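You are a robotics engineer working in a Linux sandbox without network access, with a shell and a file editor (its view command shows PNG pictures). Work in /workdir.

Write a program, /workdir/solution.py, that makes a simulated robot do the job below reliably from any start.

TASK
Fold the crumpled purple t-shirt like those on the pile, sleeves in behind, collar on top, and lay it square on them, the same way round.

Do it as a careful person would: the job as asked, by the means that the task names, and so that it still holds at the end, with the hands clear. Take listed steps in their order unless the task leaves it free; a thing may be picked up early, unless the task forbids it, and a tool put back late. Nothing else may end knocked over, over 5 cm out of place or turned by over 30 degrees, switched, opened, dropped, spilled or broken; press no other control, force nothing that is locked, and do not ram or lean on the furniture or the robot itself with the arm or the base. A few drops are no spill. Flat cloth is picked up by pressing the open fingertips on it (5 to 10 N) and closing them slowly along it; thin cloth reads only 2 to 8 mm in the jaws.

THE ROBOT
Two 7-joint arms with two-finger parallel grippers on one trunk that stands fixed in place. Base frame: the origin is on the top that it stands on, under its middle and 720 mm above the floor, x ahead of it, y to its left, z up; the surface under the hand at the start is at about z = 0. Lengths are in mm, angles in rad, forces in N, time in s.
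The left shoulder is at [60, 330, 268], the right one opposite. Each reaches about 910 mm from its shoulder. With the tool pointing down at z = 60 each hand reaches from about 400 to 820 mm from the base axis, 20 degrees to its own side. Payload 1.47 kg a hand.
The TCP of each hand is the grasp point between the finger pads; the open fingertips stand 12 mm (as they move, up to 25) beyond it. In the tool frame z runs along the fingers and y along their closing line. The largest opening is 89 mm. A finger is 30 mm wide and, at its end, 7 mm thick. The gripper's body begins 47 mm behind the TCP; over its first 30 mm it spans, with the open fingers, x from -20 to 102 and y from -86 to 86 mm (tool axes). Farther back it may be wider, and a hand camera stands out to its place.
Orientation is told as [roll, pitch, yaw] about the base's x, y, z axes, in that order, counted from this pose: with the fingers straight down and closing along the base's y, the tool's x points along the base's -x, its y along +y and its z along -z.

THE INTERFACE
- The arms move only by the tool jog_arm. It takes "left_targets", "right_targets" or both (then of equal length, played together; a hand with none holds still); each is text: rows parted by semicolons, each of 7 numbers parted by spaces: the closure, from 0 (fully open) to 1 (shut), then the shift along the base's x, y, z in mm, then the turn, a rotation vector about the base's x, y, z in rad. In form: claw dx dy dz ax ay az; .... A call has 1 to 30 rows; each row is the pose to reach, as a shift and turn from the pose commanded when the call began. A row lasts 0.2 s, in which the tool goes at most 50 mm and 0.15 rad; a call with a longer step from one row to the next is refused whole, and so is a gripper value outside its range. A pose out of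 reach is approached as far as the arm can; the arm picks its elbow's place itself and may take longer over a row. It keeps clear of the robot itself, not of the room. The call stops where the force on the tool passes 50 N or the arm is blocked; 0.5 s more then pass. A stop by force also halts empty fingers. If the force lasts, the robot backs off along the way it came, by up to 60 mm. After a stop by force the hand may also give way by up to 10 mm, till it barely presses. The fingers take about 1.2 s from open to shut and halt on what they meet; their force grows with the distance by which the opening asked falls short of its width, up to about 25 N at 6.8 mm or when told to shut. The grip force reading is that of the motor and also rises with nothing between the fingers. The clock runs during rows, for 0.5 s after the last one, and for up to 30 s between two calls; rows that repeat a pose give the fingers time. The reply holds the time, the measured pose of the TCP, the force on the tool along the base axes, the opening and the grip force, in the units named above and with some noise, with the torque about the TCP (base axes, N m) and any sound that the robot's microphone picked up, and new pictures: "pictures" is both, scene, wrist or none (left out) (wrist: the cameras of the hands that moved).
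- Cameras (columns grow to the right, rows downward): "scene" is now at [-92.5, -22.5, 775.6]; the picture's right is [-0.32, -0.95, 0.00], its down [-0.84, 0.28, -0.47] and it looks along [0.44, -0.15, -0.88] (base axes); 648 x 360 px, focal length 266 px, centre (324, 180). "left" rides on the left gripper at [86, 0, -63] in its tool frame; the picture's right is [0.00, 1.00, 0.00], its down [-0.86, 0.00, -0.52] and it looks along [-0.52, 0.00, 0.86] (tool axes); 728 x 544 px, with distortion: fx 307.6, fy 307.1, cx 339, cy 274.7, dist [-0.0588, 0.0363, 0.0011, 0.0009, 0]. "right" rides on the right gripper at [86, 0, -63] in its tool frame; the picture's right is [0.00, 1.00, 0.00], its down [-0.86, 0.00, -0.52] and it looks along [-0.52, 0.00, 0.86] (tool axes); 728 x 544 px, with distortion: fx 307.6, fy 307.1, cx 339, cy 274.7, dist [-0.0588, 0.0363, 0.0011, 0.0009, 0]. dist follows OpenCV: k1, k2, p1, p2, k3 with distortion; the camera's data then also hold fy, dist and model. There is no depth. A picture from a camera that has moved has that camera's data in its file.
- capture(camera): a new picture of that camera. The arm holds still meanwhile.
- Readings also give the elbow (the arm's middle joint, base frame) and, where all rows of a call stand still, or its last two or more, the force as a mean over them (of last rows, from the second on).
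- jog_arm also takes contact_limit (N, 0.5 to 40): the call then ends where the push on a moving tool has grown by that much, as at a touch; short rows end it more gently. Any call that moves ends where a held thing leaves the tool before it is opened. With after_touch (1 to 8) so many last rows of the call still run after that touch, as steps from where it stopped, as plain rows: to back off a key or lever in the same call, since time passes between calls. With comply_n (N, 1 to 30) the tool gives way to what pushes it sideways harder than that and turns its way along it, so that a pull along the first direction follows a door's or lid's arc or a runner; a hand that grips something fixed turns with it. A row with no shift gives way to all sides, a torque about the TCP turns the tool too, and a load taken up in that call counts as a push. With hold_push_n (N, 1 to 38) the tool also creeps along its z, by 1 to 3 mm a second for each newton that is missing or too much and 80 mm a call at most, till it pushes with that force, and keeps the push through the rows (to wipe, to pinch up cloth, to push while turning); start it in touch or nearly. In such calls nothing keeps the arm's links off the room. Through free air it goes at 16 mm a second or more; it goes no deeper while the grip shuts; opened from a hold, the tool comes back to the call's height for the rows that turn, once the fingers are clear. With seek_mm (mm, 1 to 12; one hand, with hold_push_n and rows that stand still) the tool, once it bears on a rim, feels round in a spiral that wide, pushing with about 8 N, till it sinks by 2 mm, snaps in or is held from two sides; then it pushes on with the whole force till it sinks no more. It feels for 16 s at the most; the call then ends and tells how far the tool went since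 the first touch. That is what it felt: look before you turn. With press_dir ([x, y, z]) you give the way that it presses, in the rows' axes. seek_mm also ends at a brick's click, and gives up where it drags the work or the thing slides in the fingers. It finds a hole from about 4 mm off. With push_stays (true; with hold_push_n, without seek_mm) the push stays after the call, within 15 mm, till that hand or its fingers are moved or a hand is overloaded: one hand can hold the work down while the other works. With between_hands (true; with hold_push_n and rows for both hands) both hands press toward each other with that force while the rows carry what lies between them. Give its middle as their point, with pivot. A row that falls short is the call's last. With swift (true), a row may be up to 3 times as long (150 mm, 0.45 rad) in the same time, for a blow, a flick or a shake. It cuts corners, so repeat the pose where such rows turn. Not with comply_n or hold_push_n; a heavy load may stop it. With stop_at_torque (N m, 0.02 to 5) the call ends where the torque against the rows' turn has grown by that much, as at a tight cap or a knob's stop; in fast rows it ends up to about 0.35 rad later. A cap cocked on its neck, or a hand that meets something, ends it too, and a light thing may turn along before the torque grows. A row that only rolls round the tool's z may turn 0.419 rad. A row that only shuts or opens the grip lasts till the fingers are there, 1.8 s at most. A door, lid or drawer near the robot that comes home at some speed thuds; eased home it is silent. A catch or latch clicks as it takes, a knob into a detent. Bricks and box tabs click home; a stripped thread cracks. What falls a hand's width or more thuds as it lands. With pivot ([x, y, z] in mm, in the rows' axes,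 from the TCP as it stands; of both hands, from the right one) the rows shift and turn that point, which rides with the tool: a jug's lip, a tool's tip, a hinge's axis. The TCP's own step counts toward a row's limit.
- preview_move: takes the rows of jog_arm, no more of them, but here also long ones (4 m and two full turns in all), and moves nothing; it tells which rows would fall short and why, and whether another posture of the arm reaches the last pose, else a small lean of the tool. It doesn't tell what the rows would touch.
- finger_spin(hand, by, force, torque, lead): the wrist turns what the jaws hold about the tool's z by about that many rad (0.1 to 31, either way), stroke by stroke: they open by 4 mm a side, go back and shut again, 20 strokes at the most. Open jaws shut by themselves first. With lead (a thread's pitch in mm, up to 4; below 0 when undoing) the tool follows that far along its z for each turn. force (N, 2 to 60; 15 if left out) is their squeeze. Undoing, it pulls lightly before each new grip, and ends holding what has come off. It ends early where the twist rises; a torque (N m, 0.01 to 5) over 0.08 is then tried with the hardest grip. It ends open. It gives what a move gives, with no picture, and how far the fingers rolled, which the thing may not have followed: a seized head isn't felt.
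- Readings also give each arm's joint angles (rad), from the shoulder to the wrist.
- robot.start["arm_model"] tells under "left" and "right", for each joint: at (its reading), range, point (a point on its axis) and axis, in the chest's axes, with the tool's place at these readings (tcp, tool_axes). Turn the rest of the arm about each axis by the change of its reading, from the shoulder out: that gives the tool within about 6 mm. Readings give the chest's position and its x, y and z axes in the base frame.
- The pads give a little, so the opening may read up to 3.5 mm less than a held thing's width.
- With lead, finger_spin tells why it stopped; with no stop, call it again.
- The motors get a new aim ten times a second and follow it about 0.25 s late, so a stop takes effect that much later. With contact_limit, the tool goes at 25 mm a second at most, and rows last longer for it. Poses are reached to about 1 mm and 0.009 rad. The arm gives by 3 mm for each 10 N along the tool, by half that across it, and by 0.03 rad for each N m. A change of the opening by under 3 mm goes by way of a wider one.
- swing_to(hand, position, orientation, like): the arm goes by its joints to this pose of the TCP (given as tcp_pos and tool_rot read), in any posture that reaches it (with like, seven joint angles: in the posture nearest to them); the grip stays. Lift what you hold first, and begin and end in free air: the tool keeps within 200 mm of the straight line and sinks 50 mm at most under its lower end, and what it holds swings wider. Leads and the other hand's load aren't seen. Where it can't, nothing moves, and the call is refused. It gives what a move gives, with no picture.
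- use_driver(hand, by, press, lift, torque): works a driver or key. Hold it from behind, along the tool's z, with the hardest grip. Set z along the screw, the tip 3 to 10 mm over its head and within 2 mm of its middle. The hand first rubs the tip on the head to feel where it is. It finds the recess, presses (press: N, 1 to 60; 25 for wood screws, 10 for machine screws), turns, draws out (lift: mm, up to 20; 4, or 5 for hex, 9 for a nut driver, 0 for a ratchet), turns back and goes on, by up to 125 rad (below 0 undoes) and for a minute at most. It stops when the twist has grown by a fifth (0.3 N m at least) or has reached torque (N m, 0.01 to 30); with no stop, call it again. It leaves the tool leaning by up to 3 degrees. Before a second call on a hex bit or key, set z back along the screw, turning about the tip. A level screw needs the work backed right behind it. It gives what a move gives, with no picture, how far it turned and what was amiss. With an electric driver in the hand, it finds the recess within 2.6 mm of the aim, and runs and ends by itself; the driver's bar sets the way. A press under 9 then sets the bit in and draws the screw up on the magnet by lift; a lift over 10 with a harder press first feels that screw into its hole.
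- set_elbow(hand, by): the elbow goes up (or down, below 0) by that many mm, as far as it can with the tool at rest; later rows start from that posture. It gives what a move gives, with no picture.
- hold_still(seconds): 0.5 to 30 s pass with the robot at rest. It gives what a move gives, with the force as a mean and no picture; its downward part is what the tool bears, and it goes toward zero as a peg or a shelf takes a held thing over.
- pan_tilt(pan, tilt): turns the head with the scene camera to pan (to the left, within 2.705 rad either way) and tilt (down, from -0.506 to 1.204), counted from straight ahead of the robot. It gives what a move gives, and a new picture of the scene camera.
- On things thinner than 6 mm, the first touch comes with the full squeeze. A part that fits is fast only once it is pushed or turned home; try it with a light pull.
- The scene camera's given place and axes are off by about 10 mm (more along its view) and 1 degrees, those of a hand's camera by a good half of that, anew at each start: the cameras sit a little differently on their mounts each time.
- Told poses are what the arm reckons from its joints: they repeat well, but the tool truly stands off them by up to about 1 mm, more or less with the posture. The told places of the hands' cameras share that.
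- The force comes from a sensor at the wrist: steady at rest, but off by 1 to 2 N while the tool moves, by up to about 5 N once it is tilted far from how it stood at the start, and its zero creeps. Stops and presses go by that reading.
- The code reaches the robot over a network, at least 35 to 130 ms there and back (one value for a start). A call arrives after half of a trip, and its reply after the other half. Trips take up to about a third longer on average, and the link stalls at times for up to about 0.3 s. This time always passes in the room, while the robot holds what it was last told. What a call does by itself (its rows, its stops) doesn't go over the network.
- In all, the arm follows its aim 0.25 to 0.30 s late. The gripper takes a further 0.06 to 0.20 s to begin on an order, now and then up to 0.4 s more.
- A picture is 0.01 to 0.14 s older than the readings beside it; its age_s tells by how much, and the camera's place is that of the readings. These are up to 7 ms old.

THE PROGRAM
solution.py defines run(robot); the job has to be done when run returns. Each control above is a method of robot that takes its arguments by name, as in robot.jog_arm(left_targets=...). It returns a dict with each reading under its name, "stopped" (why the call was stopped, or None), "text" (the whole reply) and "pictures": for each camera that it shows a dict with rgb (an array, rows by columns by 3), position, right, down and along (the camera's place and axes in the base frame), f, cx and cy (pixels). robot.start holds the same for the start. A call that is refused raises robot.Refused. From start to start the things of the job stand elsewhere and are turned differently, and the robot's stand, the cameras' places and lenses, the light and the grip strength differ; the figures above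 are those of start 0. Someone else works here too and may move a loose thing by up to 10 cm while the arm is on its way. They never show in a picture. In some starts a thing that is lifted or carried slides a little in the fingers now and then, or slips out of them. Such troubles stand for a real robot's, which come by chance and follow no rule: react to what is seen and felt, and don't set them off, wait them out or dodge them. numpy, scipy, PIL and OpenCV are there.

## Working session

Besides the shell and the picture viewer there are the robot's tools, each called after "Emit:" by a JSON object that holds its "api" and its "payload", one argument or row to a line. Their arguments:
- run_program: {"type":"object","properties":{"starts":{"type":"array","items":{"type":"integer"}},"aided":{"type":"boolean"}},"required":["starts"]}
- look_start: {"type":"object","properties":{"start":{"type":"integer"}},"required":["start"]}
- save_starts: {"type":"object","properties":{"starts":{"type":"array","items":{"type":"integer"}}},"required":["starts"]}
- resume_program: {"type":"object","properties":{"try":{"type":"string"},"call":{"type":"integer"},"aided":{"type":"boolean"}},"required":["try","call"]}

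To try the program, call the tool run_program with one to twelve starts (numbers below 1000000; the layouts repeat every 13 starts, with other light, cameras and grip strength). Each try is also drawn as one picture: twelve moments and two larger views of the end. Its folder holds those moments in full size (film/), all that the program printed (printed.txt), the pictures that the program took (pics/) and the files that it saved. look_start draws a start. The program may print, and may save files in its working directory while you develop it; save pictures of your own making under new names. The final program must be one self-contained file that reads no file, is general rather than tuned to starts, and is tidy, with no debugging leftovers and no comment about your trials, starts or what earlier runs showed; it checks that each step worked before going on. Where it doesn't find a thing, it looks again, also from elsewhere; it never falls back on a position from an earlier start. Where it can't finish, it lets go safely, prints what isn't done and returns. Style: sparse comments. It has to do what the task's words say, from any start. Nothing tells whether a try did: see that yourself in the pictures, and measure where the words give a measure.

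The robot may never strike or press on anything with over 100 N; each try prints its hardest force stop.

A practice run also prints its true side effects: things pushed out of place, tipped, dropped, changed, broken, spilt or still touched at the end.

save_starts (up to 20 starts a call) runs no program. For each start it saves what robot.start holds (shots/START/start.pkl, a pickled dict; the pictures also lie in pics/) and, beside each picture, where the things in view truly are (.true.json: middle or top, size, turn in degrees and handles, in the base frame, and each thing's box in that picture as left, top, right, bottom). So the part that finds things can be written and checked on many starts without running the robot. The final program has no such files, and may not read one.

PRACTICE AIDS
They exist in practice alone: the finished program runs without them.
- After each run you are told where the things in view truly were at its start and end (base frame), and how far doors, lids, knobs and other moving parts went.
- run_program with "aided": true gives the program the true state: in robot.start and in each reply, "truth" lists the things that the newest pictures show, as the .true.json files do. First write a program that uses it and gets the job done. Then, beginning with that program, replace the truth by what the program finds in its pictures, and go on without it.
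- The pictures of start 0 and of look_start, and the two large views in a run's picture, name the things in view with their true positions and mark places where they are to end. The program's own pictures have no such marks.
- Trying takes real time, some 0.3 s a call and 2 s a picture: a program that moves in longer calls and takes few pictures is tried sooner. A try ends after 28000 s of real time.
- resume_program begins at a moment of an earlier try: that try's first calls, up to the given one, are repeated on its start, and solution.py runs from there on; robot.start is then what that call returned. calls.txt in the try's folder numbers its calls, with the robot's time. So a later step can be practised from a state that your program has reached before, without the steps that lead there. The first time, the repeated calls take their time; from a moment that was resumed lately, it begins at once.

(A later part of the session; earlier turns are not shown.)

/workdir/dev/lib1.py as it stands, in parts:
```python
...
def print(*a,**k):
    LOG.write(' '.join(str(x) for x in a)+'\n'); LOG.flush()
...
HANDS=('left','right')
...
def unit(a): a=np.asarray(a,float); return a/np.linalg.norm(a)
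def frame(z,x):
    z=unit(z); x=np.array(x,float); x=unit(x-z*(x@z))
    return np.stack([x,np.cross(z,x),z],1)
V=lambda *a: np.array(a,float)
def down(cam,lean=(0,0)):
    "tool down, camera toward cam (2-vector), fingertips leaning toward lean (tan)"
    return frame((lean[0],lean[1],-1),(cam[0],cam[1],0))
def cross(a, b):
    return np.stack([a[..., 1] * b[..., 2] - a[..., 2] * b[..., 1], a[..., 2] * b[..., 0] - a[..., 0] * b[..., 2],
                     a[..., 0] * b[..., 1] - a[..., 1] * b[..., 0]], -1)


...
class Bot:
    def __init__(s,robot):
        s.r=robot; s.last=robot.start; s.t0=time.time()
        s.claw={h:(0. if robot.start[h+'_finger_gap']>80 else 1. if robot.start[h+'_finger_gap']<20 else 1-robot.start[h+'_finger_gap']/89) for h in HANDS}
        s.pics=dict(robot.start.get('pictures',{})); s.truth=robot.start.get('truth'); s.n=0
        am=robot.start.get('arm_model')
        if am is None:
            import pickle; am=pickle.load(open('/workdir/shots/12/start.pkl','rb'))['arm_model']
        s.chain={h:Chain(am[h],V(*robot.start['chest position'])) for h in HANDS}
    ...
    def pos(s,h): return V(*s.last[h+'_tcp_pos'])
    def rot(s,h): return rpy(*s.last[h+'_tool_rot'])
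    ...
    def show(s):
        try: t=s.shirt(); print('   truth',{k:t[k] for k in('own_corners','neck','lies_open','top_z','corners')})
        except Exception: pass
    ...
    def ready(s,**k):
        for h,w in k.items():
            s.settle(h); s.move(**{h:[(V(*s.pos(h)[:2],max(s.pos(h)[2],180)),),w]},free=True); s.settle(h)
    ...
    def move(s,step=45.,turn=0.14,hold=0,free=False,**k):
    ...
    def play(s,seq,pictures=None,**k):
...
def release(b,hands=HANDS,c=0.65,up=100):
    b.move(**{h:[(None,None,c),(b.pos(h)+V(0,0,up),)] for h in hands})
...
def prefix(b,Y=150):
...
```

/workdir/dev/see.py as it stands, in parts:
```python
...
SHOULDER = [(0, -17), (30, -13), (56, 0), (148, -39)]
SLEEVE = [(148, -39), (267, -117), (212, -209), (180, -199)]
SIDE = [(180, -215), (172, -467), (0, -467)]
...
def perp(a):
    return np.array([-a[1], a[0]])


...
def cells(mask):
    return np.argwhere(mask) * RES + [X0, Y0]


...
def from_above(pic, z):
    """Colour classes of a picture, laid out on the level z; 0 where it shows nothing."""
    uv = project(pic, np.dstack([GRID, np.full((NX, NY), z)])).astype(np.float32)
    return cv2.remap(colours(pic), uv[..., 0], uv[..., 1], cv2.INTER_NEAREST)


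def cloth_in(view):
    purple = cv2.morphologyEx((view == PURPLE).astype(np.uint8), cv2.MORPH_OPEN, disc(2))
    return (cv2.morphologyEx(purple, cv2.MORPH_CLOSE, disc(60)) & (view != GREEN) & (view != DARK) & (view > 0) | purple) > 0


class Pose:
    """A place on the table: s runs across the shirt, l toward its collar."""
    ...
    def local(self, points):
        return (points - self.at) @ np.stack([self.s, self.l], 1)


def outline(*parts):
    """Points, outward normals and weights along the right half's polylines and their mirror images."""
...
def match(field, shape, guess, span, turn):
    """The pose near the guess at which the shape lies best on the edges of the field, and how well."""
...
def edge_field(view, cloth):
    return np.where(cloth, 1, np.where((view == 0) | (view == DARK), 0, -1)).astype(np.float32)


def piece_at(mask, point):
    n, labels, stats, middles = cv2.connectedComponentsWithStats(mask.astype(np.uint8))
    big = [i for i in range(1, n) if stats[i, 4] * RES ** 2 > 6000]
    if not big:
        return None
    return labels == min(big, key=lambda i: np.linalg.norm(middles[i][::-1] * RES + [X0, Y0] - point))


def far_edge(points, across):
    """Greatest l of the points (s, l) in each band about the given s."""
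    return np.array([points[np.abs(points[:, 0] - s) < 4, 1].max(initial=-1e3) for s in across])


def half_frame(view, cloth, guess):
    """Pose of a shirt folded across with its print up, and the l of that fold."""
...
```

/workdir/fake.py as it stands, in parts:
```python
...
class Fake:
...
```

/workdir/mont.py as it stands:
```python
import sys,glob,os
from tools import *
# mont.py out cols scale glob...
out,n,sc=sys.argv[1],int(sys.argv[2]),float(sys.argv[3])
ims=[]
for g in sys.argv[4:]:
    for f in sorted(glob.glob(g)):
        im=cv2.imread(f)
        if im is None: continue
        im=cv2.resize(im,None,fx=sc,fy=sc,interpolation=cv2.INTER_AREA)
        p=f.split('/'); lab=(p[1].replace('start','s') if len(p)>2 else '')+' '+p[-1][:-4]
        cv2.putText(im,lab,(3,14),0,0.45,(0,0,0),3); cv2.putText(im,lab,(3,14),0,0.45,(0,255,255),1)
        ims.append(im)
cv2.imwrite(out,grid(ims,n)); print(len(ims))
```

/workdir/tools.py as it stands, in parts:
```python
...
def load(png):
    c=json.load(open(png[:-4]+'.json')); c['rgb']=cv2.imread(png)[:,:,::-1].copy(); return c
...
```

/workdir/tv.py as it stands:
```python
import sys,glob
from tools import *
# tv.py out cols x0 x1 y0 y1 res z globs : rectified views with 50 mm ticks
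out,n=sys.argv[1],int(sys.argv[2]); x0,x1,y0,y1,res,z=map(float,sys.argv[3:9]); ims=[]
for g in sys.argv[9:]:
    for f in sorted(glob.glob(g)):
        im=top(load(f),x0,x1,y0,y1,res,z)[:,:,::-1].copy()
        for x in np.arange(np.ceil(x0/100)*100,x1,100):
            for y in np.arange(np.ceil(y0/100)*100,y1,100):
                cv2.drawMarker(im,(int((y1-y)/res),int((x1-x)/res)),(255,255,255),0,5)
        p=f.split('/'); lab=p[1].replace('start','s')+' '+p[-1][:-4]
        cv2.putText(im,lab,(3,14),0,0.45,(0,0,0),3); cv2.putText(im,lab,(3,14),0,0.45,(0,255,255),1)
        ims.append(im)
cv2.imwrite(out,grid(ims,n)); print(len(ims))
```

View /workdir/v/m.png

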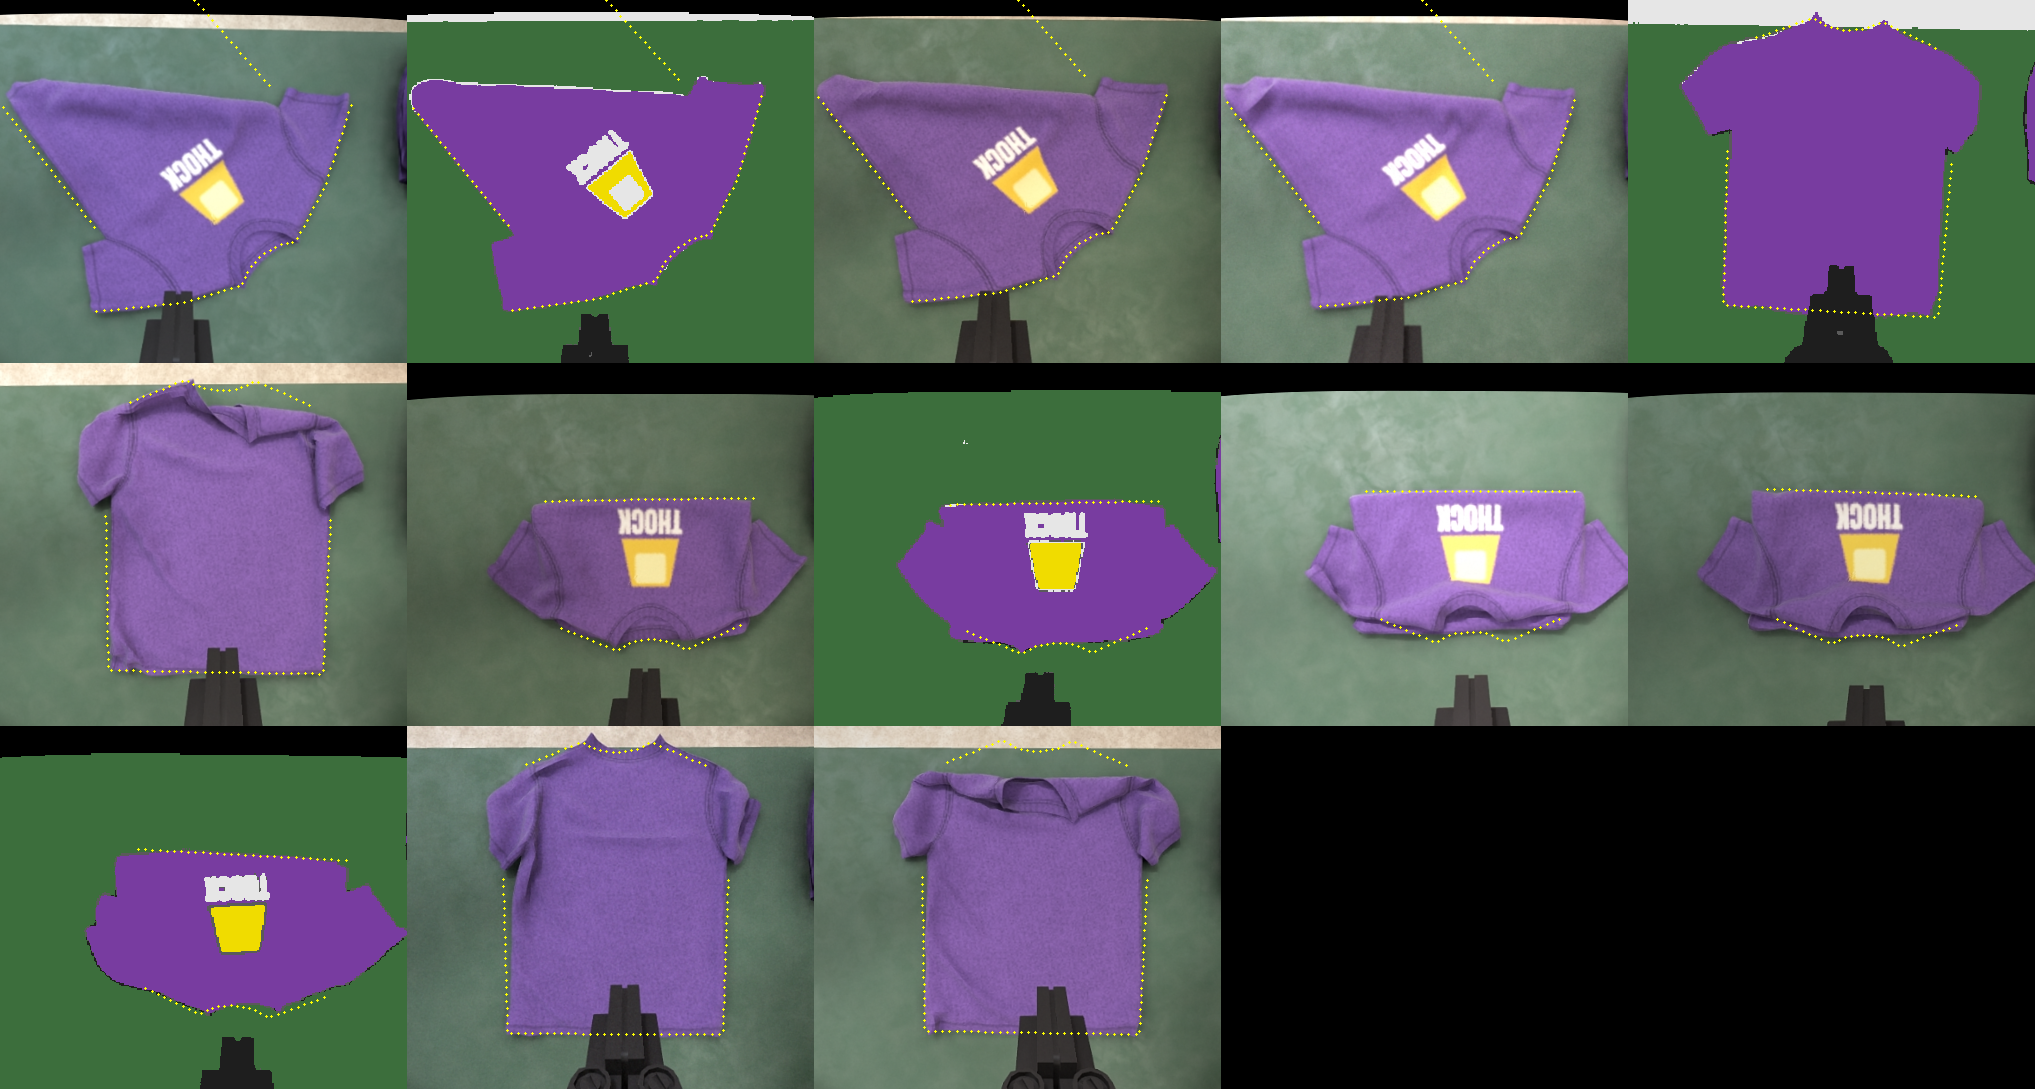

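```bash
cd /workdir; cat > dev/e7.py <<'E'
BASE={'left':V(60,330,268),'right':V(60,-330,268)}
LEANS=np.stack(np.meshgrid(np.arange(-14,15)*0.1,np.arange(-7,8)*0.1),-1).reshape(-1,2)
def aim(h,p,cam,lean=(0,0)):
    "tool frame for fingertips at p; camera toward cam; leaning as little as the reach allows"
    x=V(*cam,0); y=V(*perp(cam),0); a,b=LEANS.T[:,:,None]
    z=np.cos(b)*(np.sin(a)*y-np.cos(a)*V(0,0,1))+np.sin(b)*x
    w=p-272*z-BASE[h]; n=np.cross(V(0,0,1),w); n/=np.linalg.norm(n,axis=1,keepdims=True)
    o=np.cross(n,z); o/=np.linalg.norm(o,axis=1,keepdims=True)
    d=np.linalg.norm(w+76*o,axis=1)
    cost=(LEANS[:,0]-np.dot(lean,y[:2]))**2+3*(LEANS[:,1]-np.dot(lean,x[:2]))**2+(np.maximum(d-595,0)/25)**2+(np.maximum(215-np.hypot(*w[:,:2].T),0)/40)**2
    z=z[cost.argmin()]
    return p-25*z,frame(z,x)
def view_at(b,name,c,z=330):
    b.ready(right=(V(300,min(c[1]-380,-330),330),down((0,-1))),left=(V(c[0]-190,c[1],z),down((1,0),(0.6,0))))
    b.move(left=(None,None,1),pictures='wrist'); b.snap(name,'left'); b.show()
    v=from_above(b.pics['left'],6); return v,piece_at(cloth_in(v),c)
def pile_view(b,name):
    b.ready(left=(V(350,250,330),down((0,1))),right=(V(380,-299,300),down((1,0),(0.6,0))))
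    b.move(right=(None,None,1),pictures='wrist'); b.snap(name,'right'); b.show()
    v=from_above(b.pics['right'],55); return v,piece_at(cloth_in(v),(555,-299))
class Hold:
    def __init__(s,b,pts,cams,leans=None,z=0,open_=0.5,push=6):
        s.b,s.cams=b,cams; s.leans=leans or {h:(0,0) for h in pts}
        far={h:pts[h]+(unit(pts[h]-pts[o])*40 if len(pts)>1 else 0) for h,o in zip(pts,list(pts)[::-1])}
        b.ready(**{h:aim(h,V(*far[h],170),cams[h],s.leans[h]) for h in pts})
        b.move(**{h:[(*aim(h,V(*pts[h],z+k),cams[h],s.leans[h]),open_) for k in(80,35,4)] for h in pts},free=True)
        b.play({h:[(b.pos(h),b.rot(h),c) for c in np.linspace(open_,1,4)[1:].tolist()+[1]] for h in pts},hold_push_n=push)
        print('   GRIP',[b.last[h+'_finger_gap'] for h in pts])
    def go(s,path,lean=(0,0),**k):
        s.b.move(**{h:[aim(h,p,s.cams[h],V(*s.leans[h])+lean) for p in ps] for h,ps in path.items()},step=k.pop('step',30),**k)
def shoulders(b,S,Y,ins=16,H=475):
    v=from_above(b.pics['left'],5); c=cloth_in(v)
    F,sc=match(edge_field(v,c),outline((SHOULDER,2),(SLEEVE[:2],1)),Pose((320,10),3.8),60,0.4)
    top=np.interp(S,[56,148,267],[0,-39,-117])
    P=sorted([F(s*S,top-ins) for s in(-1,1)],key=lambda p:-p[1]); e=unit(P[0]-P[1])
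    g=Hold(b,dict(zip(HANDS,P)),{'left':e,'right':-e})
    g.go({h:[V(*p,130)] for h,p in zip(HANDS,P)})
    D=2*S-4; g.cams={'left':V(0,1),'right':V(0,-1)}
    g.go({'left':[V(380,Y+D/2,H)],'right':[V(380,Y-D/2,H)]},(0.8,0),hold=3)
    def go(path): g.go({h:[V(x,Y+sg*D/2,z) for x,z in path] for h,sg in zip(HANDS,(1,-1))})
    return go,467+top-ins-5
def half(b,S,Y=60,xh=280,extra=40,lead=20):
    go,L=shoulders(b,S,Y); x=xh+extra
    go([(x-20,L+20),(x+lead+30,L-30),(xh+233+lead+extra/2,L-233+extra/2),(xh+467-L-5,9)])
    release(b); v,c=view_at(b,'b_half',(xh+116,Y))
    return half_frame(v,c,Pose((0,0),np.pi))
def zfold(b,F,fold,over,name,ins=(48,22),s0=103,lead=20,lift=385,zend=16):
    ls={'right':-ins[0],'left':fold+ins[1]}
    g=Hold(b,{h:F(s0,ls[h]) for h in HANDS},{'right':F.l,'left':-F.l},{'right':-F.l*0.15,'left':F.l*0.15},open_=0.4)
    def go(path,**k): g.go({h:[V(*F(s,ls[h]),z) for s,z in path] for h in HANDS},**k)
    go([(103,100),(55,lift)],hold=3)
    go([(55,370),(-103-lead-over,206-over),(103,zend)])
    release(b); return view_at(b,name,F(0,-120),250)
def front(c,F):
    P=F.local(cells(c)); across=np.r_[-80:81:10]
    slope,fold=np.polyfit(across,-far_edge(P*[1,-1],across),1)
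    Q=P[(P[:,1]<fold+70)&(P[:,1]>fold+25)]; lo,hi=np.percentile(Q[:,0],[0.5,99.5])
    print('   PACKET front',fold.round(),'sides',lo.round(),hi.round(),'all',P.min(0),P.max(0))
    return Pose(F((lo+hi)/2,fold),F.angle+np.arctan(slope)),hi-lo
def carry(b,c,F,mode,short=0,ins=22,back=0):
    E,w=front(c,F); S=w/2-25; T=Pose((555+120,-299),np.pi); sg={'left':1,'right':-1}
    g=Hold(b,{h:E(sg[h]*S,ins) for h in HANDS},{h:E.s*sg[h] for h in HANDS},{h:-E.s*sg[h]*0.15 for h in HANDS},open_=0.3)
    def go(F,path,**k):
        g.cams={h:F.s*sg[h] for h in HANDS}
        g.go({h:[V(*F(sg[h]*S,l),z) for l,z in path] for h in HANDS},**k)
    if mode=='hang':
        go(E,[(ins+60,130),(ins+200,290)]); go(T,[(290,290)],hold=2); go(T,[(275,262),(230,235),(ins+short,41+18)])
    else:
        go(E,[(ins+60,130),(ins+200,250)]); go(T,[(400,250)],hold=2); go(T,[(390,215),(270,110),(180,80),(ins+short,41+18)])
    release(b); v,c=pile_view(b,'e_pile')
    if short:
        E,w=front(c,T); d=T.local(E.at)
        g=Hold(b,{'right':E(0,ins)},{'right':-E.s},z=44,open_=0.3)
        g.go({'right':[V(*E(0,ins),41+14),V(*T(0,ins),41+14)]},step=15); release(b,['right']); pile_view(b,'f_slid')
def methodS(b,S):
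    Y=95; go,L=shoulders(b,S,Y); xh=225
    go([(xh-20,L+20),(xh+50,L-30),(xh+L+10,6)])
    release(b); v,c=view_at(b,'b_flat',(xh+233,Y))
    F,sc=match(edge_field(v,cloth_in(v)),outline((SHOULDER,1),(SIDE,1)),Pose((700,Y),0),60,0.3)
    P=F.local(cells(c))
    for sg in (-1,1):
        edge=far_edge(P[:,::-1]*[1,sg],[-135,-440])
        pts={'left':V(edge[0]-18,-135),'right':V(edge[1]-16,-440)}; print(pts)
        g=Hold(b,{h:F(sg*pts[h][0],pts[h][1]) for h in HANDS},{'left':F.l,'right':-F.l})
        g.go({h:[V(*F(sg*(104+(pts[h][0]-104)*np.cos(a)),pts[h][1]),5+(pts[h][0]-104)*np.sin(a)*0.85+a) for a in np.linspace(0,np.pi,7)[1:]] for h in HANDS})
        release(b)
    view_at(b,'c_flaps',(xh+233,Y))
    sg={'left':-1,'right':1}
    g=Hold(b,{h:F(sg[h]*82,-30) for h in HANDS},{h:F.s*sg[h] for h in HANDS},{h:-F.s*sg[h]*0.15 for h in HANDS})
    g.go({h:[V(*F(sg[h]*82,-235+205*np.cos(a)),6+205*np.sin(a)*0.8+4*a) for a in np.linspace(0,np.pi,7)[1:]] for h in HANDS})
    release(b); v,c=view_at(b,'d_done',(xh+116,Y),250)
    return c,Pose(F(0,-467),F.angle+np.pi)
def run(robot):
    k=int(os.getcwd().split('start')[-1])//13
    b=Bot(robot)
    try:
        prefix(b)
        if k<7:
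            F,fold=half(b,148 if k%2 else 140); print('half',F.at,F.angle,fold)
            over=[0,30,60,90,40,40,60][k]
            v,c=zfold(b,F,fold,over,'d_done'); front(c,F)
            if k<4:
                v,c=zfold(b,F,fold,over,'d_redo',s0=96,lead=40); front(c,F)
            else: carry(b,c,F,['hang','drag','drag'][k-4],short=100*(k==6))
        else:
            c,F=methodS(b,148 if k%2 else 140); carry(b,c,F,'hang' if k<9 else 'drag',short=100*(k>8))
    except Exception as e:
        import traceback; print(traceback.format_exc())
E
cat dev/lib1.py dev/see.py dev/e7.py > solution.py
cat > dry7.py <<'E'
from fake import *
import tools
for k in (0,3,4,6,7,9):
    os.makedirs(f'/tmp/d/start{12+13*k}',exist_ok=True); os.chdir(f'/tmp/d/start{12+13*k}')
    g=runpy.run_path('/workdir/solution.py')
    def T(n):
        d={'name':'purple t-shirt','centre':[249,-276,24],'corners':[],'top_z':0,'lies_open':0}
        if n<4: d.update(own_corners=[[0,0,0]]*3+[[362,-344,1]],neck=[0,0,0])
        else: d.update(own_corners=[[451,-17,208]]*4,neck=[0,0,0])
        return [d]
    def snap(s,name,*c):
        f={'a_diag':'12/a_diag','b_half':'12/b_half','b_flat':'103/b_flat','c_flaps':'90/c_flap2','d_done':'12/d_done' if k<7 else '90/d_done'}.get(name,'12/d_done')
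        p=tools.load(f'/workdir/runs/010_start{f}_left.png')
        if name[0] in 'ef': p['position']=np.array(p['position'])+[50,-370,41]
        s.pics[c[0]]=p
    g['Bot'].snap=snap
    g['run'](Fake(12,T)); g['LOG'].close()
    print(k,[l.strip()[:110] for l in open('log.txt') if '!!' in l or 'Error' in l][1:5])
E
python dry7.py
```

```text
0 ['!! predicted short left 1 12.2 [1.17, 0.55, -1.09, 1.69, 0.51, 1.42, -0.03]']
3 ['!! predicted short left 1 12.2 [1.17, 0.55, -1.09, 1.69, 0.51, 1.42, -0.03]']
4 ['!! predicted short left 1 12.2 [1.17, 0.55, -1.09, 1.69, 0.51, 1.42, -0.03]']
6 ['!! predicted short left 1 12.2 [1.17, 0.55, -1.09, 1.69, 0.51, 1.42, -0.03]']
7 []
9 []
```

Emit:
{"api": "run_program", "payload": {
  "starts": [12,25,38,51,64,77,90,103,116,129,142],
  "aided": true
}}

```text
start 12: the program ran to its end; ended at 200 s after 57 calls; force stops 0; side effects: none; picture: runs/011_start12/film.png
truly, at the start (base frame, mm): purple t-shirt middle [249.0, -276.0, 24.0], its own corners (two of the hem, then the upper outer ends) [[307.0, -238.0, 1.0], [285.0, -251.0, 2.0], [200.0, -247.0, 1.0], [362.0, -344.0, 1.0]], the middle of its top edge [227.0, -339.0, 2.0], 21% lying open; folded purple t-shirt middle [555.0, -299.0, 31.0], turned 91.0 degrees; folded purple t-shirt middle [558.0, -303.0, 10.0], turned 89.0 degrees
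truly, at the end (base frame, mm): purple t-shirt middle [403.0, 88.0, 10.0], its own corners (two of the hem, then the upper outer ends) [[277.0, -33.0, 2.0], [297.0, 128.0, 7.0], [361.0, 73.0, 1.0], [401.0, 42.0, 1.0]], the middle of its top edge [290.0, 105.0, 8.0], 34% lying open; folded purple t-shirt middle [555.0, -299.0, 31.0], turned 91.0 degrees; folded purple t-shirt middle [558.0, -303.0, 10.0], turned 89.0 degrees

start 25: the program ran to its end; ended at 197 s after 57 calls; force stops 0; side effects: none; picture: runs/011_start25/film.png
truly, at the start (base frame, mm): purple t-shirt middle [249.0, -276.0, 24.0], its own corners (two of the hem, then the upper outer ends) [[307.0, -238.0, 1.0], [285.0, -251.0, 2.0], [200.0, -247.0, 1.0], [362.0, -344.0, 1.0]], the middle of its top edge [227.0, -339.0, 2.0], 21% lying open; folded purple t-shirt middle [555.0, -299.0, 31.0], turned 91.0 degrees; folded purple t-shirt middle [558.0, -303.0, 10.0], turned 89.0 degrees
truly, at the end (base frame, mm): purple t-shirt middle [398.0, 84.0, 11.0], its own corners (two of the hem, then the upper outer ends) [[278.0, 16.0, 2.0], [286.0, 119.0, 9.0], [399.0, 53.0, 4.0], [422.0, 32.0, 2.0]], the middle of its top edge [304.0, 98.0, 6.0], 33% lying open; folded purple t-shirt middle [555.0, -299.0, 31.0], turned 91.0 degrees; folded purple t-shirt middle [558.0, -303.0, 10.0], turned 89.0 degrees

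start 38: the program ran to its end; ended at 202 s after 57 calls; force stops 0; side effects: none; picture: runs/011_start38/film.png
truly, at the start (base frame, mm): purple t-shirt middle [249.0, -276.0, 24.0], its own corners (two of the hem, then the upper outer ends) [[307.0, -238.0, 1.0], [285.0, -251.0, 2.0], [200.0, -247.0, 1.0], [362.0, -344.0, 1.0]], the middle of its top edge [227.0, -339.0, 2.0], 21% lying open; folded purple t-shirt middle [555.0, -299.0, 31.0], turned 91.0 degrees; folded purple t-shirt middle [558.0, -303.0, 10.0], turned 89.0 degrees
truly, at the end (base frame, mm): purple t-shirt middle [392.0, 93.0, 11.0], its own corners (two of the hem, then the upper outer ends) [[257.0, 6.0, 2.0], [271.0, 133.0, 11.0], [394.0, 55.0, 6.0], [376.0, 38.0, 6.0]], the middle of its top edge [296.0, 127.0, 18.0], 33% lying open; folded purple t-shirt middle [555.0, -299.0, 31.0], turned 91.0 degrees; folded purple t-shirt middle [558.0, -303.0, 10.0], turned 89.0 degrees

start 51: the program ran to its end; ended at 194 s after 57 calls; force stops 0; side effects: none; picture: runs/011_start51/film.png
truly, at the start (base frame, mm): purple t-shirt middle [249.0, -276.0, 24.0], its own corners (two of the hem, then the upper outer ends) [[307.0, -238.0, 1.0], [285.0, -251.0, 2.0], [200.0, -247.0, 1.0], [362.0, -344.0, 1.0]], the middle of its top edge [227.0, -339.0, 2.0], 21% lying open; folded purple t-shirt middle [555.0, -299.0, 31.0], turned 91.0 degrees; folded purple t-shirt middle [558.0, -303.0, 10.0], turned 89.0 degrees
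truly, at the end (base frame, mm): purple t-shirt middle [402.0, 86.0, 10.0], its own corners (two of the hem, then the upper outer ends) [[280.0, -10.0, 2.0], [304.0, 145.0, 8.0], [378.0, 68.0, 2.0], [394.0, 40.0, 1.0]], the middle of its top edge [306.0, 108.0, 21.0], 35% lying open; folded purple t-shirt middle [555.0, -299.0, 31.0], turned 91.0 degrees; folded purple t-shirt middle [558.0, -303.0, 10.0], turned 89.0 degrees

start 64: the program ran to its end; ended at 203 s after 58 calls; force stops 0; side effects: none; picture: runs/011_start64/film.png
truly, at the start (base frame, mm): purple t-shirt middle [249.0, -276.0, 24.0], its own corners (two of the hem, then the upper outer ends) [[307.0, -238.0, 1.0], [285.0, -251.0, 2.0], [200.0, -247.0, 1.0], [362.0, -344.0, 1.0]], the middle of its top edge [227.0, -339.0, 2.0], 21% lying open; folded purple t-shirt middle [555.0, -299.0, 31.0], turned 91.0 degrees; folded purple t-shirt middle [558.0, -303.0, 10.0], turned 89.0 degrees
truly, at the end (base frame, mm): purple t-shirt middle [562.0, -302.0, 49.0], its own corners (two of the hem, then the upper outer ends) [[440.0, -350.0, 42.0], [425.0, -214.0, 4.0], [518.0, -191.0, 27.0], [544.0, -325.0, 42.0]], the middle of its top edge [471.0, -333.0, 56.0], 36% lying open; folded purple t-shirt middle [555.0, -299.0, 31.0], turned 91.0 degrees; folded purple t-shirt middle [558.0, -303.0, 10.0], turned 89.0 degrees

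start 77: the program ran to its end; ended at 187 s after 56 calls; force stops 0; side effects: none; picture: runs/011_start77/film.png
truly, at the start (base frame, mm): purple t-shirt middle [249.0, -276.0, 24.0], its own corners (two of the hem, then the upper outer ends) [[307.0, -238.0, 1.0], [285.0, -251.0, 2.0], [200.0, -247.0, 1.0], [362.0, -344.0, 1.0]], the middle of its top edge [227.0, -339.0, 2.0], 21% lying open; folded purple t-shirt middle [555.0, -299.0, 31.0], turned 91.0 degrees; folded purple t-shirt middle [558.0, -303.0, 10.0], turned 89.0 degrees
truly, at the end (base frame, mm): purple t-shirt middle [557.0, -289.0, 42.0], its own corners (two of the hem, then the upper outer ends) [[441.0, -374.0, 21.0], [473.0, -196.0, 5.0], [489.0, -196.0, 13.0], [491.0, -432.0, 1.0]], the middle of its top edge [451.0, -282.0, 31.0], 36% lying open; folded purple t-shirt middle [591.0, -301.0, 31.0], turned 92.0 degrees; folded purple t-shirt middle [561.0, -303.0, 10.0], turned 88.0 degrees

start 90: the program ran to its end; ended at 212 s after 65 calls; force stops 0; side effects: none; picture: runs/011_start90/film.png
truly, at the start (base frame, mm): purple t-shirt middle [249.0, -276.0, 24.0], its own corners (two of the hem, then the upper outer ends) [[307.0, -238.0, 1.0], [285.0, -251.0, 2.0], [200.0, -247.0, 1.0], [362.0, -344.0, 1.0]], the middle of its top edge [227.0, -339.0, 2.0], 21% lying open; folded purple t-shirt middle [555.0, -299.0, 31.0], turned 91.0 degrees; folded purple t-shirt middle [558.0, -303.0, 10.0], turned 89.0 degrees
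truly, at the end (base frame, mm): purple t-shirt middle [465.0, -287.0, 40.0], its own corners (two of the hem, then the upper outer ends) [[399.0, -325.0, 2.0], [356.0, -214.0, 2.0], [398.0, -242.0, 1.0], [421.0, -321.0, 1.0]], the middle of its top edge [371.0, -288.0, 7.0], 30% lying open; folded purple t-shirt middle [555.0, -299.0, 31.0], turned 91.0 degrees; folded purple t-shirt middle [558.0, -303.0, 10.0], turned 89.0 degrees

start 103: the program ran to its end; ended at 119 s after 32 calls; force stops 0; side effects: none; picture: runs/011_start103/film.png
truly, at the start (base frame, mm): purple t-shirt middle [249.0, -276.0, 24.0], its own corners (two of the hem, then the upper outer ends) [[307.0, -238.0, 1.0], [285.0, -251.0, 2.0], [200.0, -247.0, 1.0], [362.0, -344.0, 1.0]], the middle of its top edge [227.0, -339.0, 2.0], 21% lying open; folded purple t-shirt middle [555.0, -299.0, 31.0], turned 91.0 degrees; folded purple t-shirt middle [558.0, -303.0, 10.0], turned 89.0 degrees
truly, at the end (base frame, mm): purple t-shirt middle [486.0, 86.0, 5.0], its own corners (two of the hem, then the upper outer ends) [[245.0, -92.0, 2.0], [231.0, 243.0, 2.0], [573.0, 290.0, 1.0], [586.0, -67.0, 1.0]], the middle of its top edge [697.0, 81.0, 2.0], 91% lying open

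start 116: the program ran to its end; ended at 120 s after 32 calls; force stops 0; side effects: none; picture: runs/011_start116/film.png
truly, at the start (base frame, mm): purple t-shirt middle [249.0, -276.0, 24.0], its own corners (two of the hem, then the upper outer ends) [[307.0, -238.0, 1.0], [285.0, -251.0, 2.0], [200.0, -247.0, 1.0], [362.0, -344.0, 1.0]], the middle of its top edge [227.0, -339.0, 2.0], 21% lying open; folded purple t-shirt middle [555.0, -299.0, 31.0], turned 91.0 degrees; folded purple t-shirt middle [558.0, -303.0, 10.0], turned 89.0 degrees
truly, at the end (base frame, mm): purple t-shirt middle [473.0, 91.0, 6.0], its own corners (two of the hem, then the upper outer ends) [[290.0, -29.0, 2.0], [266.0, 246.0, 2.0], [546.0, 239.0, 16.0], [577.0, -91.0, 7.0]], the middle of its top edge [679.0, 92.0, 2.0], 84% lying open

start 129: the program ran to its end; ended at 139 s after 38 calls; force stops 0; side effects: none; picture: runs/011_start129/film.png
truly, at the start (base frame, mm): purple t-shirt middle [249.0, -276.0, 24.0], its own corners (two of the hem, then the upper outer ends) [[307.0, -238.0, 1.0], [285.0, -251.0, 2.0], [200.0, -247.0, 1.0], [362.0, -344.0, 1.0]], the middle of its top edge [227.0, -339.0, 2.0], 21% lying open; folded purple t-shirt middle [555.0, -299.0, 31.0], turned 91.0 degrees; folded purple t-shirt middle [558.0, -303.0, 10.0], turned 89.0 degrees
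truly, at the end (base frame, mm): purple t-shirt middle [490.0, 89.0, 7.0], its own corners (two of the hem, then the upper outer ends) [[242.0, -51.0, 11.0], [252.0, 168.0, 19.0], [600.0, 176.0, 21.0], [583.0, -71.0, 8.0]], the middle of its top edge [701.0, 110.0, 2.0], 71% lying open; folded purple t-shirt middle [555.0, -299.0, 31.0], turned 91.0 degrees; folded purple t-shirt middle [558.0, -303.0, 10.0], turned 89.0 degrees

start 142: the program ran to its end; ended at 132 s after 38 calls; force stops 0; side effects: none; picture: runs/011_start142/film.png
truly, at the start (base frame, mm): purple t-shirt middle [249.0, -276.0, 24.0], its own corners (two of the hem, then the upper outer ends) [[307.0, -238.0, 1.0], [285.0, -251.0, 2.0], [200.0, -247.0, 1.0], [362.0, -344.0, 1.0]], the middle of its top edge [227.0, -339.0, 2.0], 21% lying open; folded purple t-shirt middle [555.0, -299.0, 31.0], turned 91.0 degrees; folded purple t-shirt middle [558.0, -303.0, 10.0], turned 89.0 degrees
truly, at the end (base frame, mm): purple t-shirt middle [477.0, 105.0, 7.0], its own corners (two of the hem, then the upper outer ends) [[223.0, -19.0, 8.0], [249.0, 189.0, 12.0], [554.0, 166.0, 25.0], [544.0, -96.0, 9.0]], the middle of its top edge [682.0, 104.0, 2.0], 72% lying open; folded purple t-shirt middle [555.0, -299.0, 31.0], turned 91.0 degrees; folded purple t-shirt middle [558.0, -303.0, 10.0], turned 89.0 degrees
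```

```bash
cd /workdir; cat > summ.sh <<'E'
for d in $(ls -d runs/$1_* | sort -t t -k3 -n); do echo "== $d $(grep -c '^#' $d/log.txt)"; grep 'GRIP\|PACKET\|^half\|!! short\|Refused\|>>\|Error\|stop' $d/log.txt | grep -v print | cut -c1-${2:-130} | tr '\n' ' ' | tr -s ' '; echo; done
E
sh summ.sh 011; python tv.py v/m.png 6 220 580 -220 340 1.8 8 'runs/011_start??/[bd]_*left.png' ; python tv.py v/m2.png 6 160 740 -200 400 2.0 5 'runs/011_start1??/[bcd]_*left.png'; python tv.py v/m3.png 5 350 720 -470 -130 1.1 55 'runs/011_*/[ef]_*right.png'
```

```text
== runs/011_start12 57
 GRIP [4.8, 3.9] half [276.4 65. ] 3.1164841219630213 -239.60761975741713 GRIP [6.0, 7.1] PACKET front -253.0 sides -103.0 133.0 all [-105.7 -259.7] [134.2 2.2] GRIP [10.3, 10.3] PACKET front -247.0 sides -114.0 151.0 all [-116.7 -262.3] [153.7 2.5] 
== runs/011_start25 57
 GRIP [3.3, 3.3] half [278.8 58.4] 3.1450584668307187 -224.71617095908402 GRIP [6.3, 6.7] PACKET front -233.0 sides -89.0 135.0 all [ -91.1 -245.1] [137.1 28.5] GRIP [10.0, 10.0] PACKET front -224.0 sides -101.0 151.0 all [-105.2 -241.7] [151.1 34.6] 
== runs/011_start38 57
 GRIP [2.9, 3.6] half [287.2 57.1] 3.153605062780657 -227.47067733589182 GRIP [6.8, 7.2] PACKET front -237.0 sides -77.0 131.0 all [ -80.5 -242.5] [131.5 42.3] GRIP [13.1, 12.8] PACKET front -233.0 sides -101.0 145.0 all [-108.4 -250.3] [148.5 42. ] 
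== runs/011_start51 57
 GRIP [3.1, 3.8] half [285.7 62.4] 3.133881380145259 -229.7194431157389 GRIP [7.3, 8.0] PACKET front -93.0 sides -64.0 142.0 all [ -64.2 -264.6] [144.6 33.9] GRIP [10.8, 12.9] PACKET front -242.0 sides -119.0 157.0 all [-120.6 -255. ] [162.8 32.7] 
== runs/011_start64 58
 GRIP [3.3, 4.1] half [278.4 61.7] 3.1296965373881345 -229.36698278987816 GRIP [6.3, 7.0] PACKET front -241.0 sides -73.0 134.0 all [ -78.8 -258.2] [138.9 32.7] PACKET front -241.0 sides -73.0 134.0 all [ -78.8 -258.2] [138.9 32.7] GRIP [4.1, 8.1] 
== runs/011_start77 56
 GRIP [3.5, 3.8] half [272.1 60.2] 3.1434292925117595 -246.1304236672397 GRIP [7.3, 7.3] PACKET front -266.0 sides -83.0 133.0 all [ -94.4 -281.8] [141.6 -15.9] PACKET front -266.0 sides -83.0 133.0 all [ -94.4 -281.8] [141.6 -15.9] GRIP [7.3, 4.9] 
== runs/011_start90 65
 GRIP [2.8, 3.6] half [276.9 55. ] 3.1278140851344625 -240.691625982707 GRIP [6.4, 6.4] PACKET front -256.0 sides -76.0 122.0 all [ -83.3 -266. ] [128.2 0.3] PACKET front -256.0 sides -76.0 122.0 all [ -83.3 -266. ] [128.2 0.3] GRIP [6.4, 6.4] PACKET front 40.0 sides -79.0 100.0 all [-111. 35.] [149. 317.] GRIP [0.0] 
== runs/011_start103 32
 GRIP [3.6, 4.0] >> right hand out of reach, approached as far as the arm can: row 4 (row 4: the arm would meet the other arm; short by 14.0 mm !! short right [216.3 233.6 195. ] [1.25, 0.31, 0.03, 1.71, -0.01, 1.12, -1.62] 
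== runs/011_start116 32
 GRIP [4.1, 4.4] >> right hand out of reach, approached as far as the arm can: row 5 (row 5: the arm would meet the other arm; short by 17.0 mm !! short right [215.8 234.8 195. ] [1.24, 0.35, 0.06, 1.67, -0.02, 1.12, -1.71] 
== runs/011_start129 38
 GRIP [4.0, 4.0] GRIP [4.3, 4.3] >> right hand out of reach, approached as far as the arm can: row 1 (row 1: the arm would meet the other arm; short by 11.0 mm !! short right [233. -48.9 195. ] [1.04, 0.3, 0.14, 1.92, -0.05, 0.94, -1.96] 
== runs/011_start142 38
 GRIP [3.6, 2.8] >> right hand out of reach, approached as far as the arm can: row 5 (row 5: the arm would meet the other arm; short by 12.0 mm GRIP [4.1, 4.1] >> right hand out of reach, approached as far as the arm can: row 1 (row 1: the arm would meet the other arm; short by 12.0 mm !! short right [219.5 -21.1 195. ] [0.98, 0.35, 0.24, 1.85, -0.1, 0.95, -1.86] 
18
4
4
```

View /workdir/v/m.png

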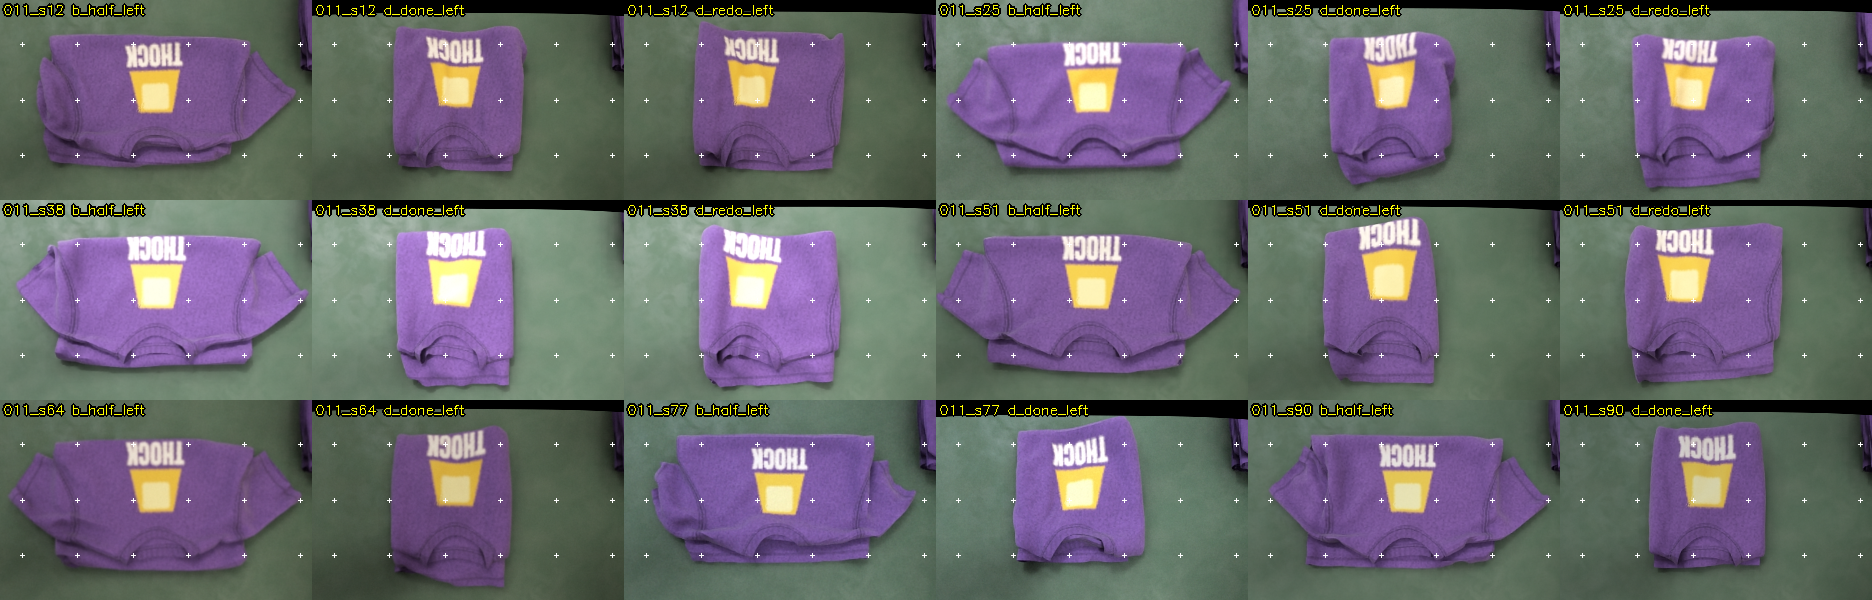

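View /workdir/v/m2.png

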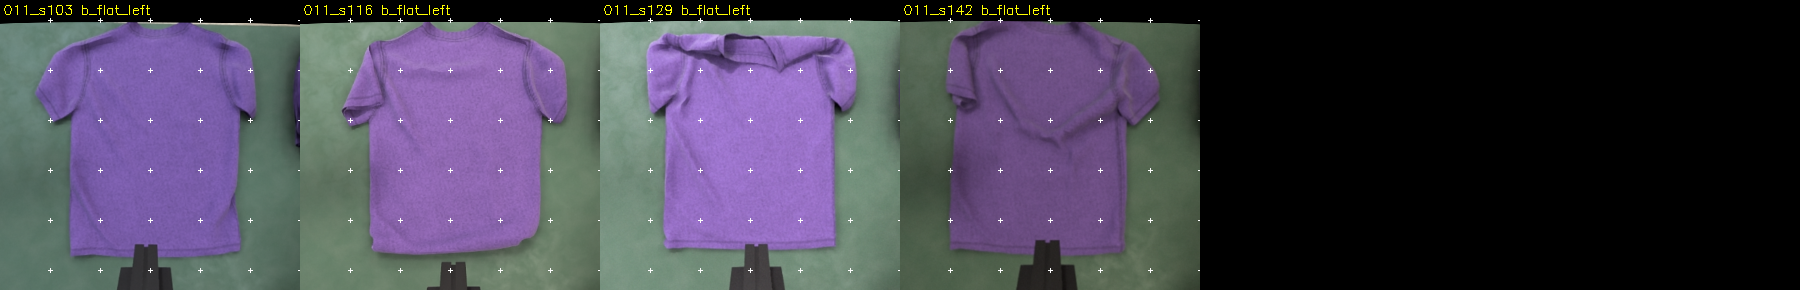

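View /workdir/v/m3.png

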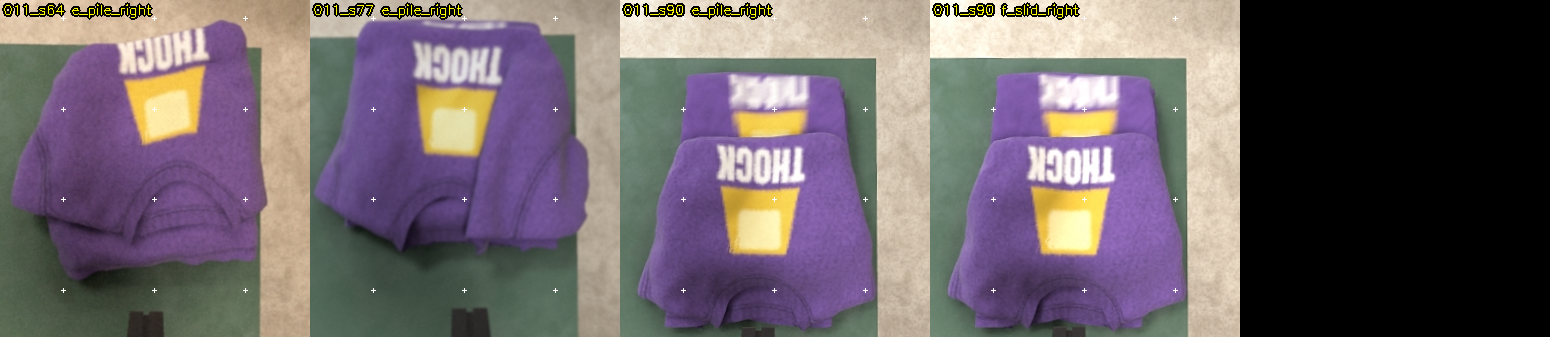

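```bash
cd /workdir; for s in 64 77 90; do grep -A9 'GRIP' runs/011_start$s/log.txt | grep -A4 GRIP | tail -$([ $s = 90 ] && echo 11 || echo 5) | head -5 | cut -c1-190; done; python - <<'E'
import json,pickle
print(json.dumps(json.load(open('/workdir/shots/7/pics/000_left.true.json')))[:1500])
E
python mont.py v/m.png 2 1.0 'runs/011_start77/film/09*' 'runs/011_start77/film/10*' 'runs/011_start90/film/09*' 'runs/011_start64/film/10*'
```

```text
   GRIP [4.1, 8.1]
#50 jog_arm real 28 t=180.8 L [306.1, 195.5, 310.5] g3.7 F[0.2, -0.2, -0.7] R [289.9, 26.2, 311.5] g7.8 F[0.0, -0.1, -0.1] 
#51 jog_arm real 22 t=184.7 L [384.5, -215.7, 314.2] g3.7 F[-0.1, 0.3, -0.4] R [385.0, -380.3, 315.0] g7.8 F[-0.7, 0.0, 0.3] 
#52 jog_arm real 24 t=188.3 L [641.5, -212.2, 80.4] g3.7 F[-0.1, 0.5, -0.1] R [653.5, -380.2, 83.8] g7.8 F[-1.0, -0.1, 1.2] 
#53 jog_arm real 13 t=191.1 L [642.0, -212.1, 178.9] g31.4 F[0.1, 0.5, 0.2] R [653.3, -380.5, 183.8] g31.4 F[-0.4, -0.7, 0.2] 
   GRIP [7.3, 4.9]
#49 jog_arm real 29 t=167.1 L [305.9, 150.3, 271.2] g6.6 F[0.0, 0.4, -0.8] R [325.1, -25.6, 271.6] g4.5 F[-0.2, 1.0, -0.4] 
#50 jog_arm real 25 t=170.7 L [275.4, -213.7, 275.4] g6.6 F[-0.2, 0.2, 0.0] R [275.2, -383.9, 274.6] g4.5 F[-0.2, 0.7, -0.3] 
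#51 jog_arm real 36 t=175.1 L [640.8, -208.2, 80.5] g6.3 F[-0.9, 0.2, 0.8] R [653.3, -384.2, 83.9] g4.5 F[-0.9, 0.7, 0.4] 
#52 jog_arm real 16 t=177.3 L [641.2, -208.3, 180.1] g31.1 F[-0.1, 0.3, -1.0] R [653.5, -384.9, 184.3] g30.4 F[-0.4, 0.6, 0.1] 
   GRIP [6.4, 6.4]
#49 jog_arm real 36 t=173.2 L [311.8, 157.4, 272.1] g4.8 F[0.0, -0.5, -0.1] R [307.9, 3.4, 270.3] g5.2 F[-0.4, 0.7, -0.6] 
#50 jog_arm real 26 t=176.9 L [275.3, -222.4, 274.6] g4.8 F[0.3, -0.2, -0.3] R [274.9, -376.0, 275.5] g5.2 F[-0.7, 1.1, -1.0] 
#51 jog_arm real 26 t=180.5 L [548.8, -220.3, 84.6] g4.8 F[-0.1, -0.9, 1.1] R [552.9, -374.9, 84.1] g5.2 F[-1.4, 1.0, 0.0] 
#52 jog_arm real 13 t=182.7 L [547.9, -220.5, 184.7] g30.8 F[0.5, 0.0, 0.1] R [552.7, -375.7, 184.2] g31.2 F[-0.4, 0.7, -0.3] 
{"time_s": 0.0, "things": [{"name": "purple t-shirt", "centre": [484.0, 322.0, 24.0], "corners": [[448.0, 215.0, 13.0], [605.0, 317.0, 2.0], [479.0, 463.0, 13.0], [361.0, 332.0, 4.0]], "top_z": 70.0, "own_corners": [[421.0, 351.0, 1.0], [444.0, 339.0, 2.0], [485.0, 265.0, 1.0], [483.0, 454.0, 1.0]], "lies_open": 0.21, "neck": [550.0, 337.0, 2.0], "box": [144, 181, 316, 324]}, {"name": "folded purple t-shirt", "centre": [278.0, 569.0, 31.0], "size": [215.0, 244.0, 21.0], "yaw": -134.0, "tilt": 0, "foot_top_z": [21.0, 41.0], "box": [277, -11, 532, 231]}]}
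4
```

Emit:
{"api": "look_start", "payload": {
  "start": 7
}}

```text
time: 0.0
left_tcp_pos: [327.9, 494.2, 364.2]
left_tool_rot: [0.0, 0.0, 0.0]
left_wrist_force: [0.0, 0.0, 0.0]
left_ft_torque: [0.0, 0.0, 0.0]
left_finger_gap: 88.9
left_grip_force: 0.1
left_joint angles: [-0.618, -0.545, 0.047, 2.15, 0.024, 1.536, 2.564]
left_elbow: [-26.0, 266.1, 546.1]
right_tcp_pos: [462.1, 24.8, 313.6]
right_tool_rot: [0.0, 0.0, 0.0]
right_wrist_force: [0.0, 0.0, 0.0]
right_ft_torque: [0.0, 0.0, 0.0]
right_finger_gap: 88.9
right_grip_force: 0.1
right_joint angles: [0.579, 0.201, 0.164, 1.55, -0.033, 1.393, -2.396]
right_elbow: [146.9, -263.3, 545.1]
chest position: [0.0, 0.0, 267.9]
chest axes: [[1.0, 0.0, 0.0], [0.0, 1.0, 0.0], [0.0, 0.0, 1.0]]
head pan, tilt: [0.422, 0.892]
pictures: runs/012_start7/pics/000_scene.png, runs/012_start7/pics/000_right.png, runs/012_start7/pics/000_left.png
```

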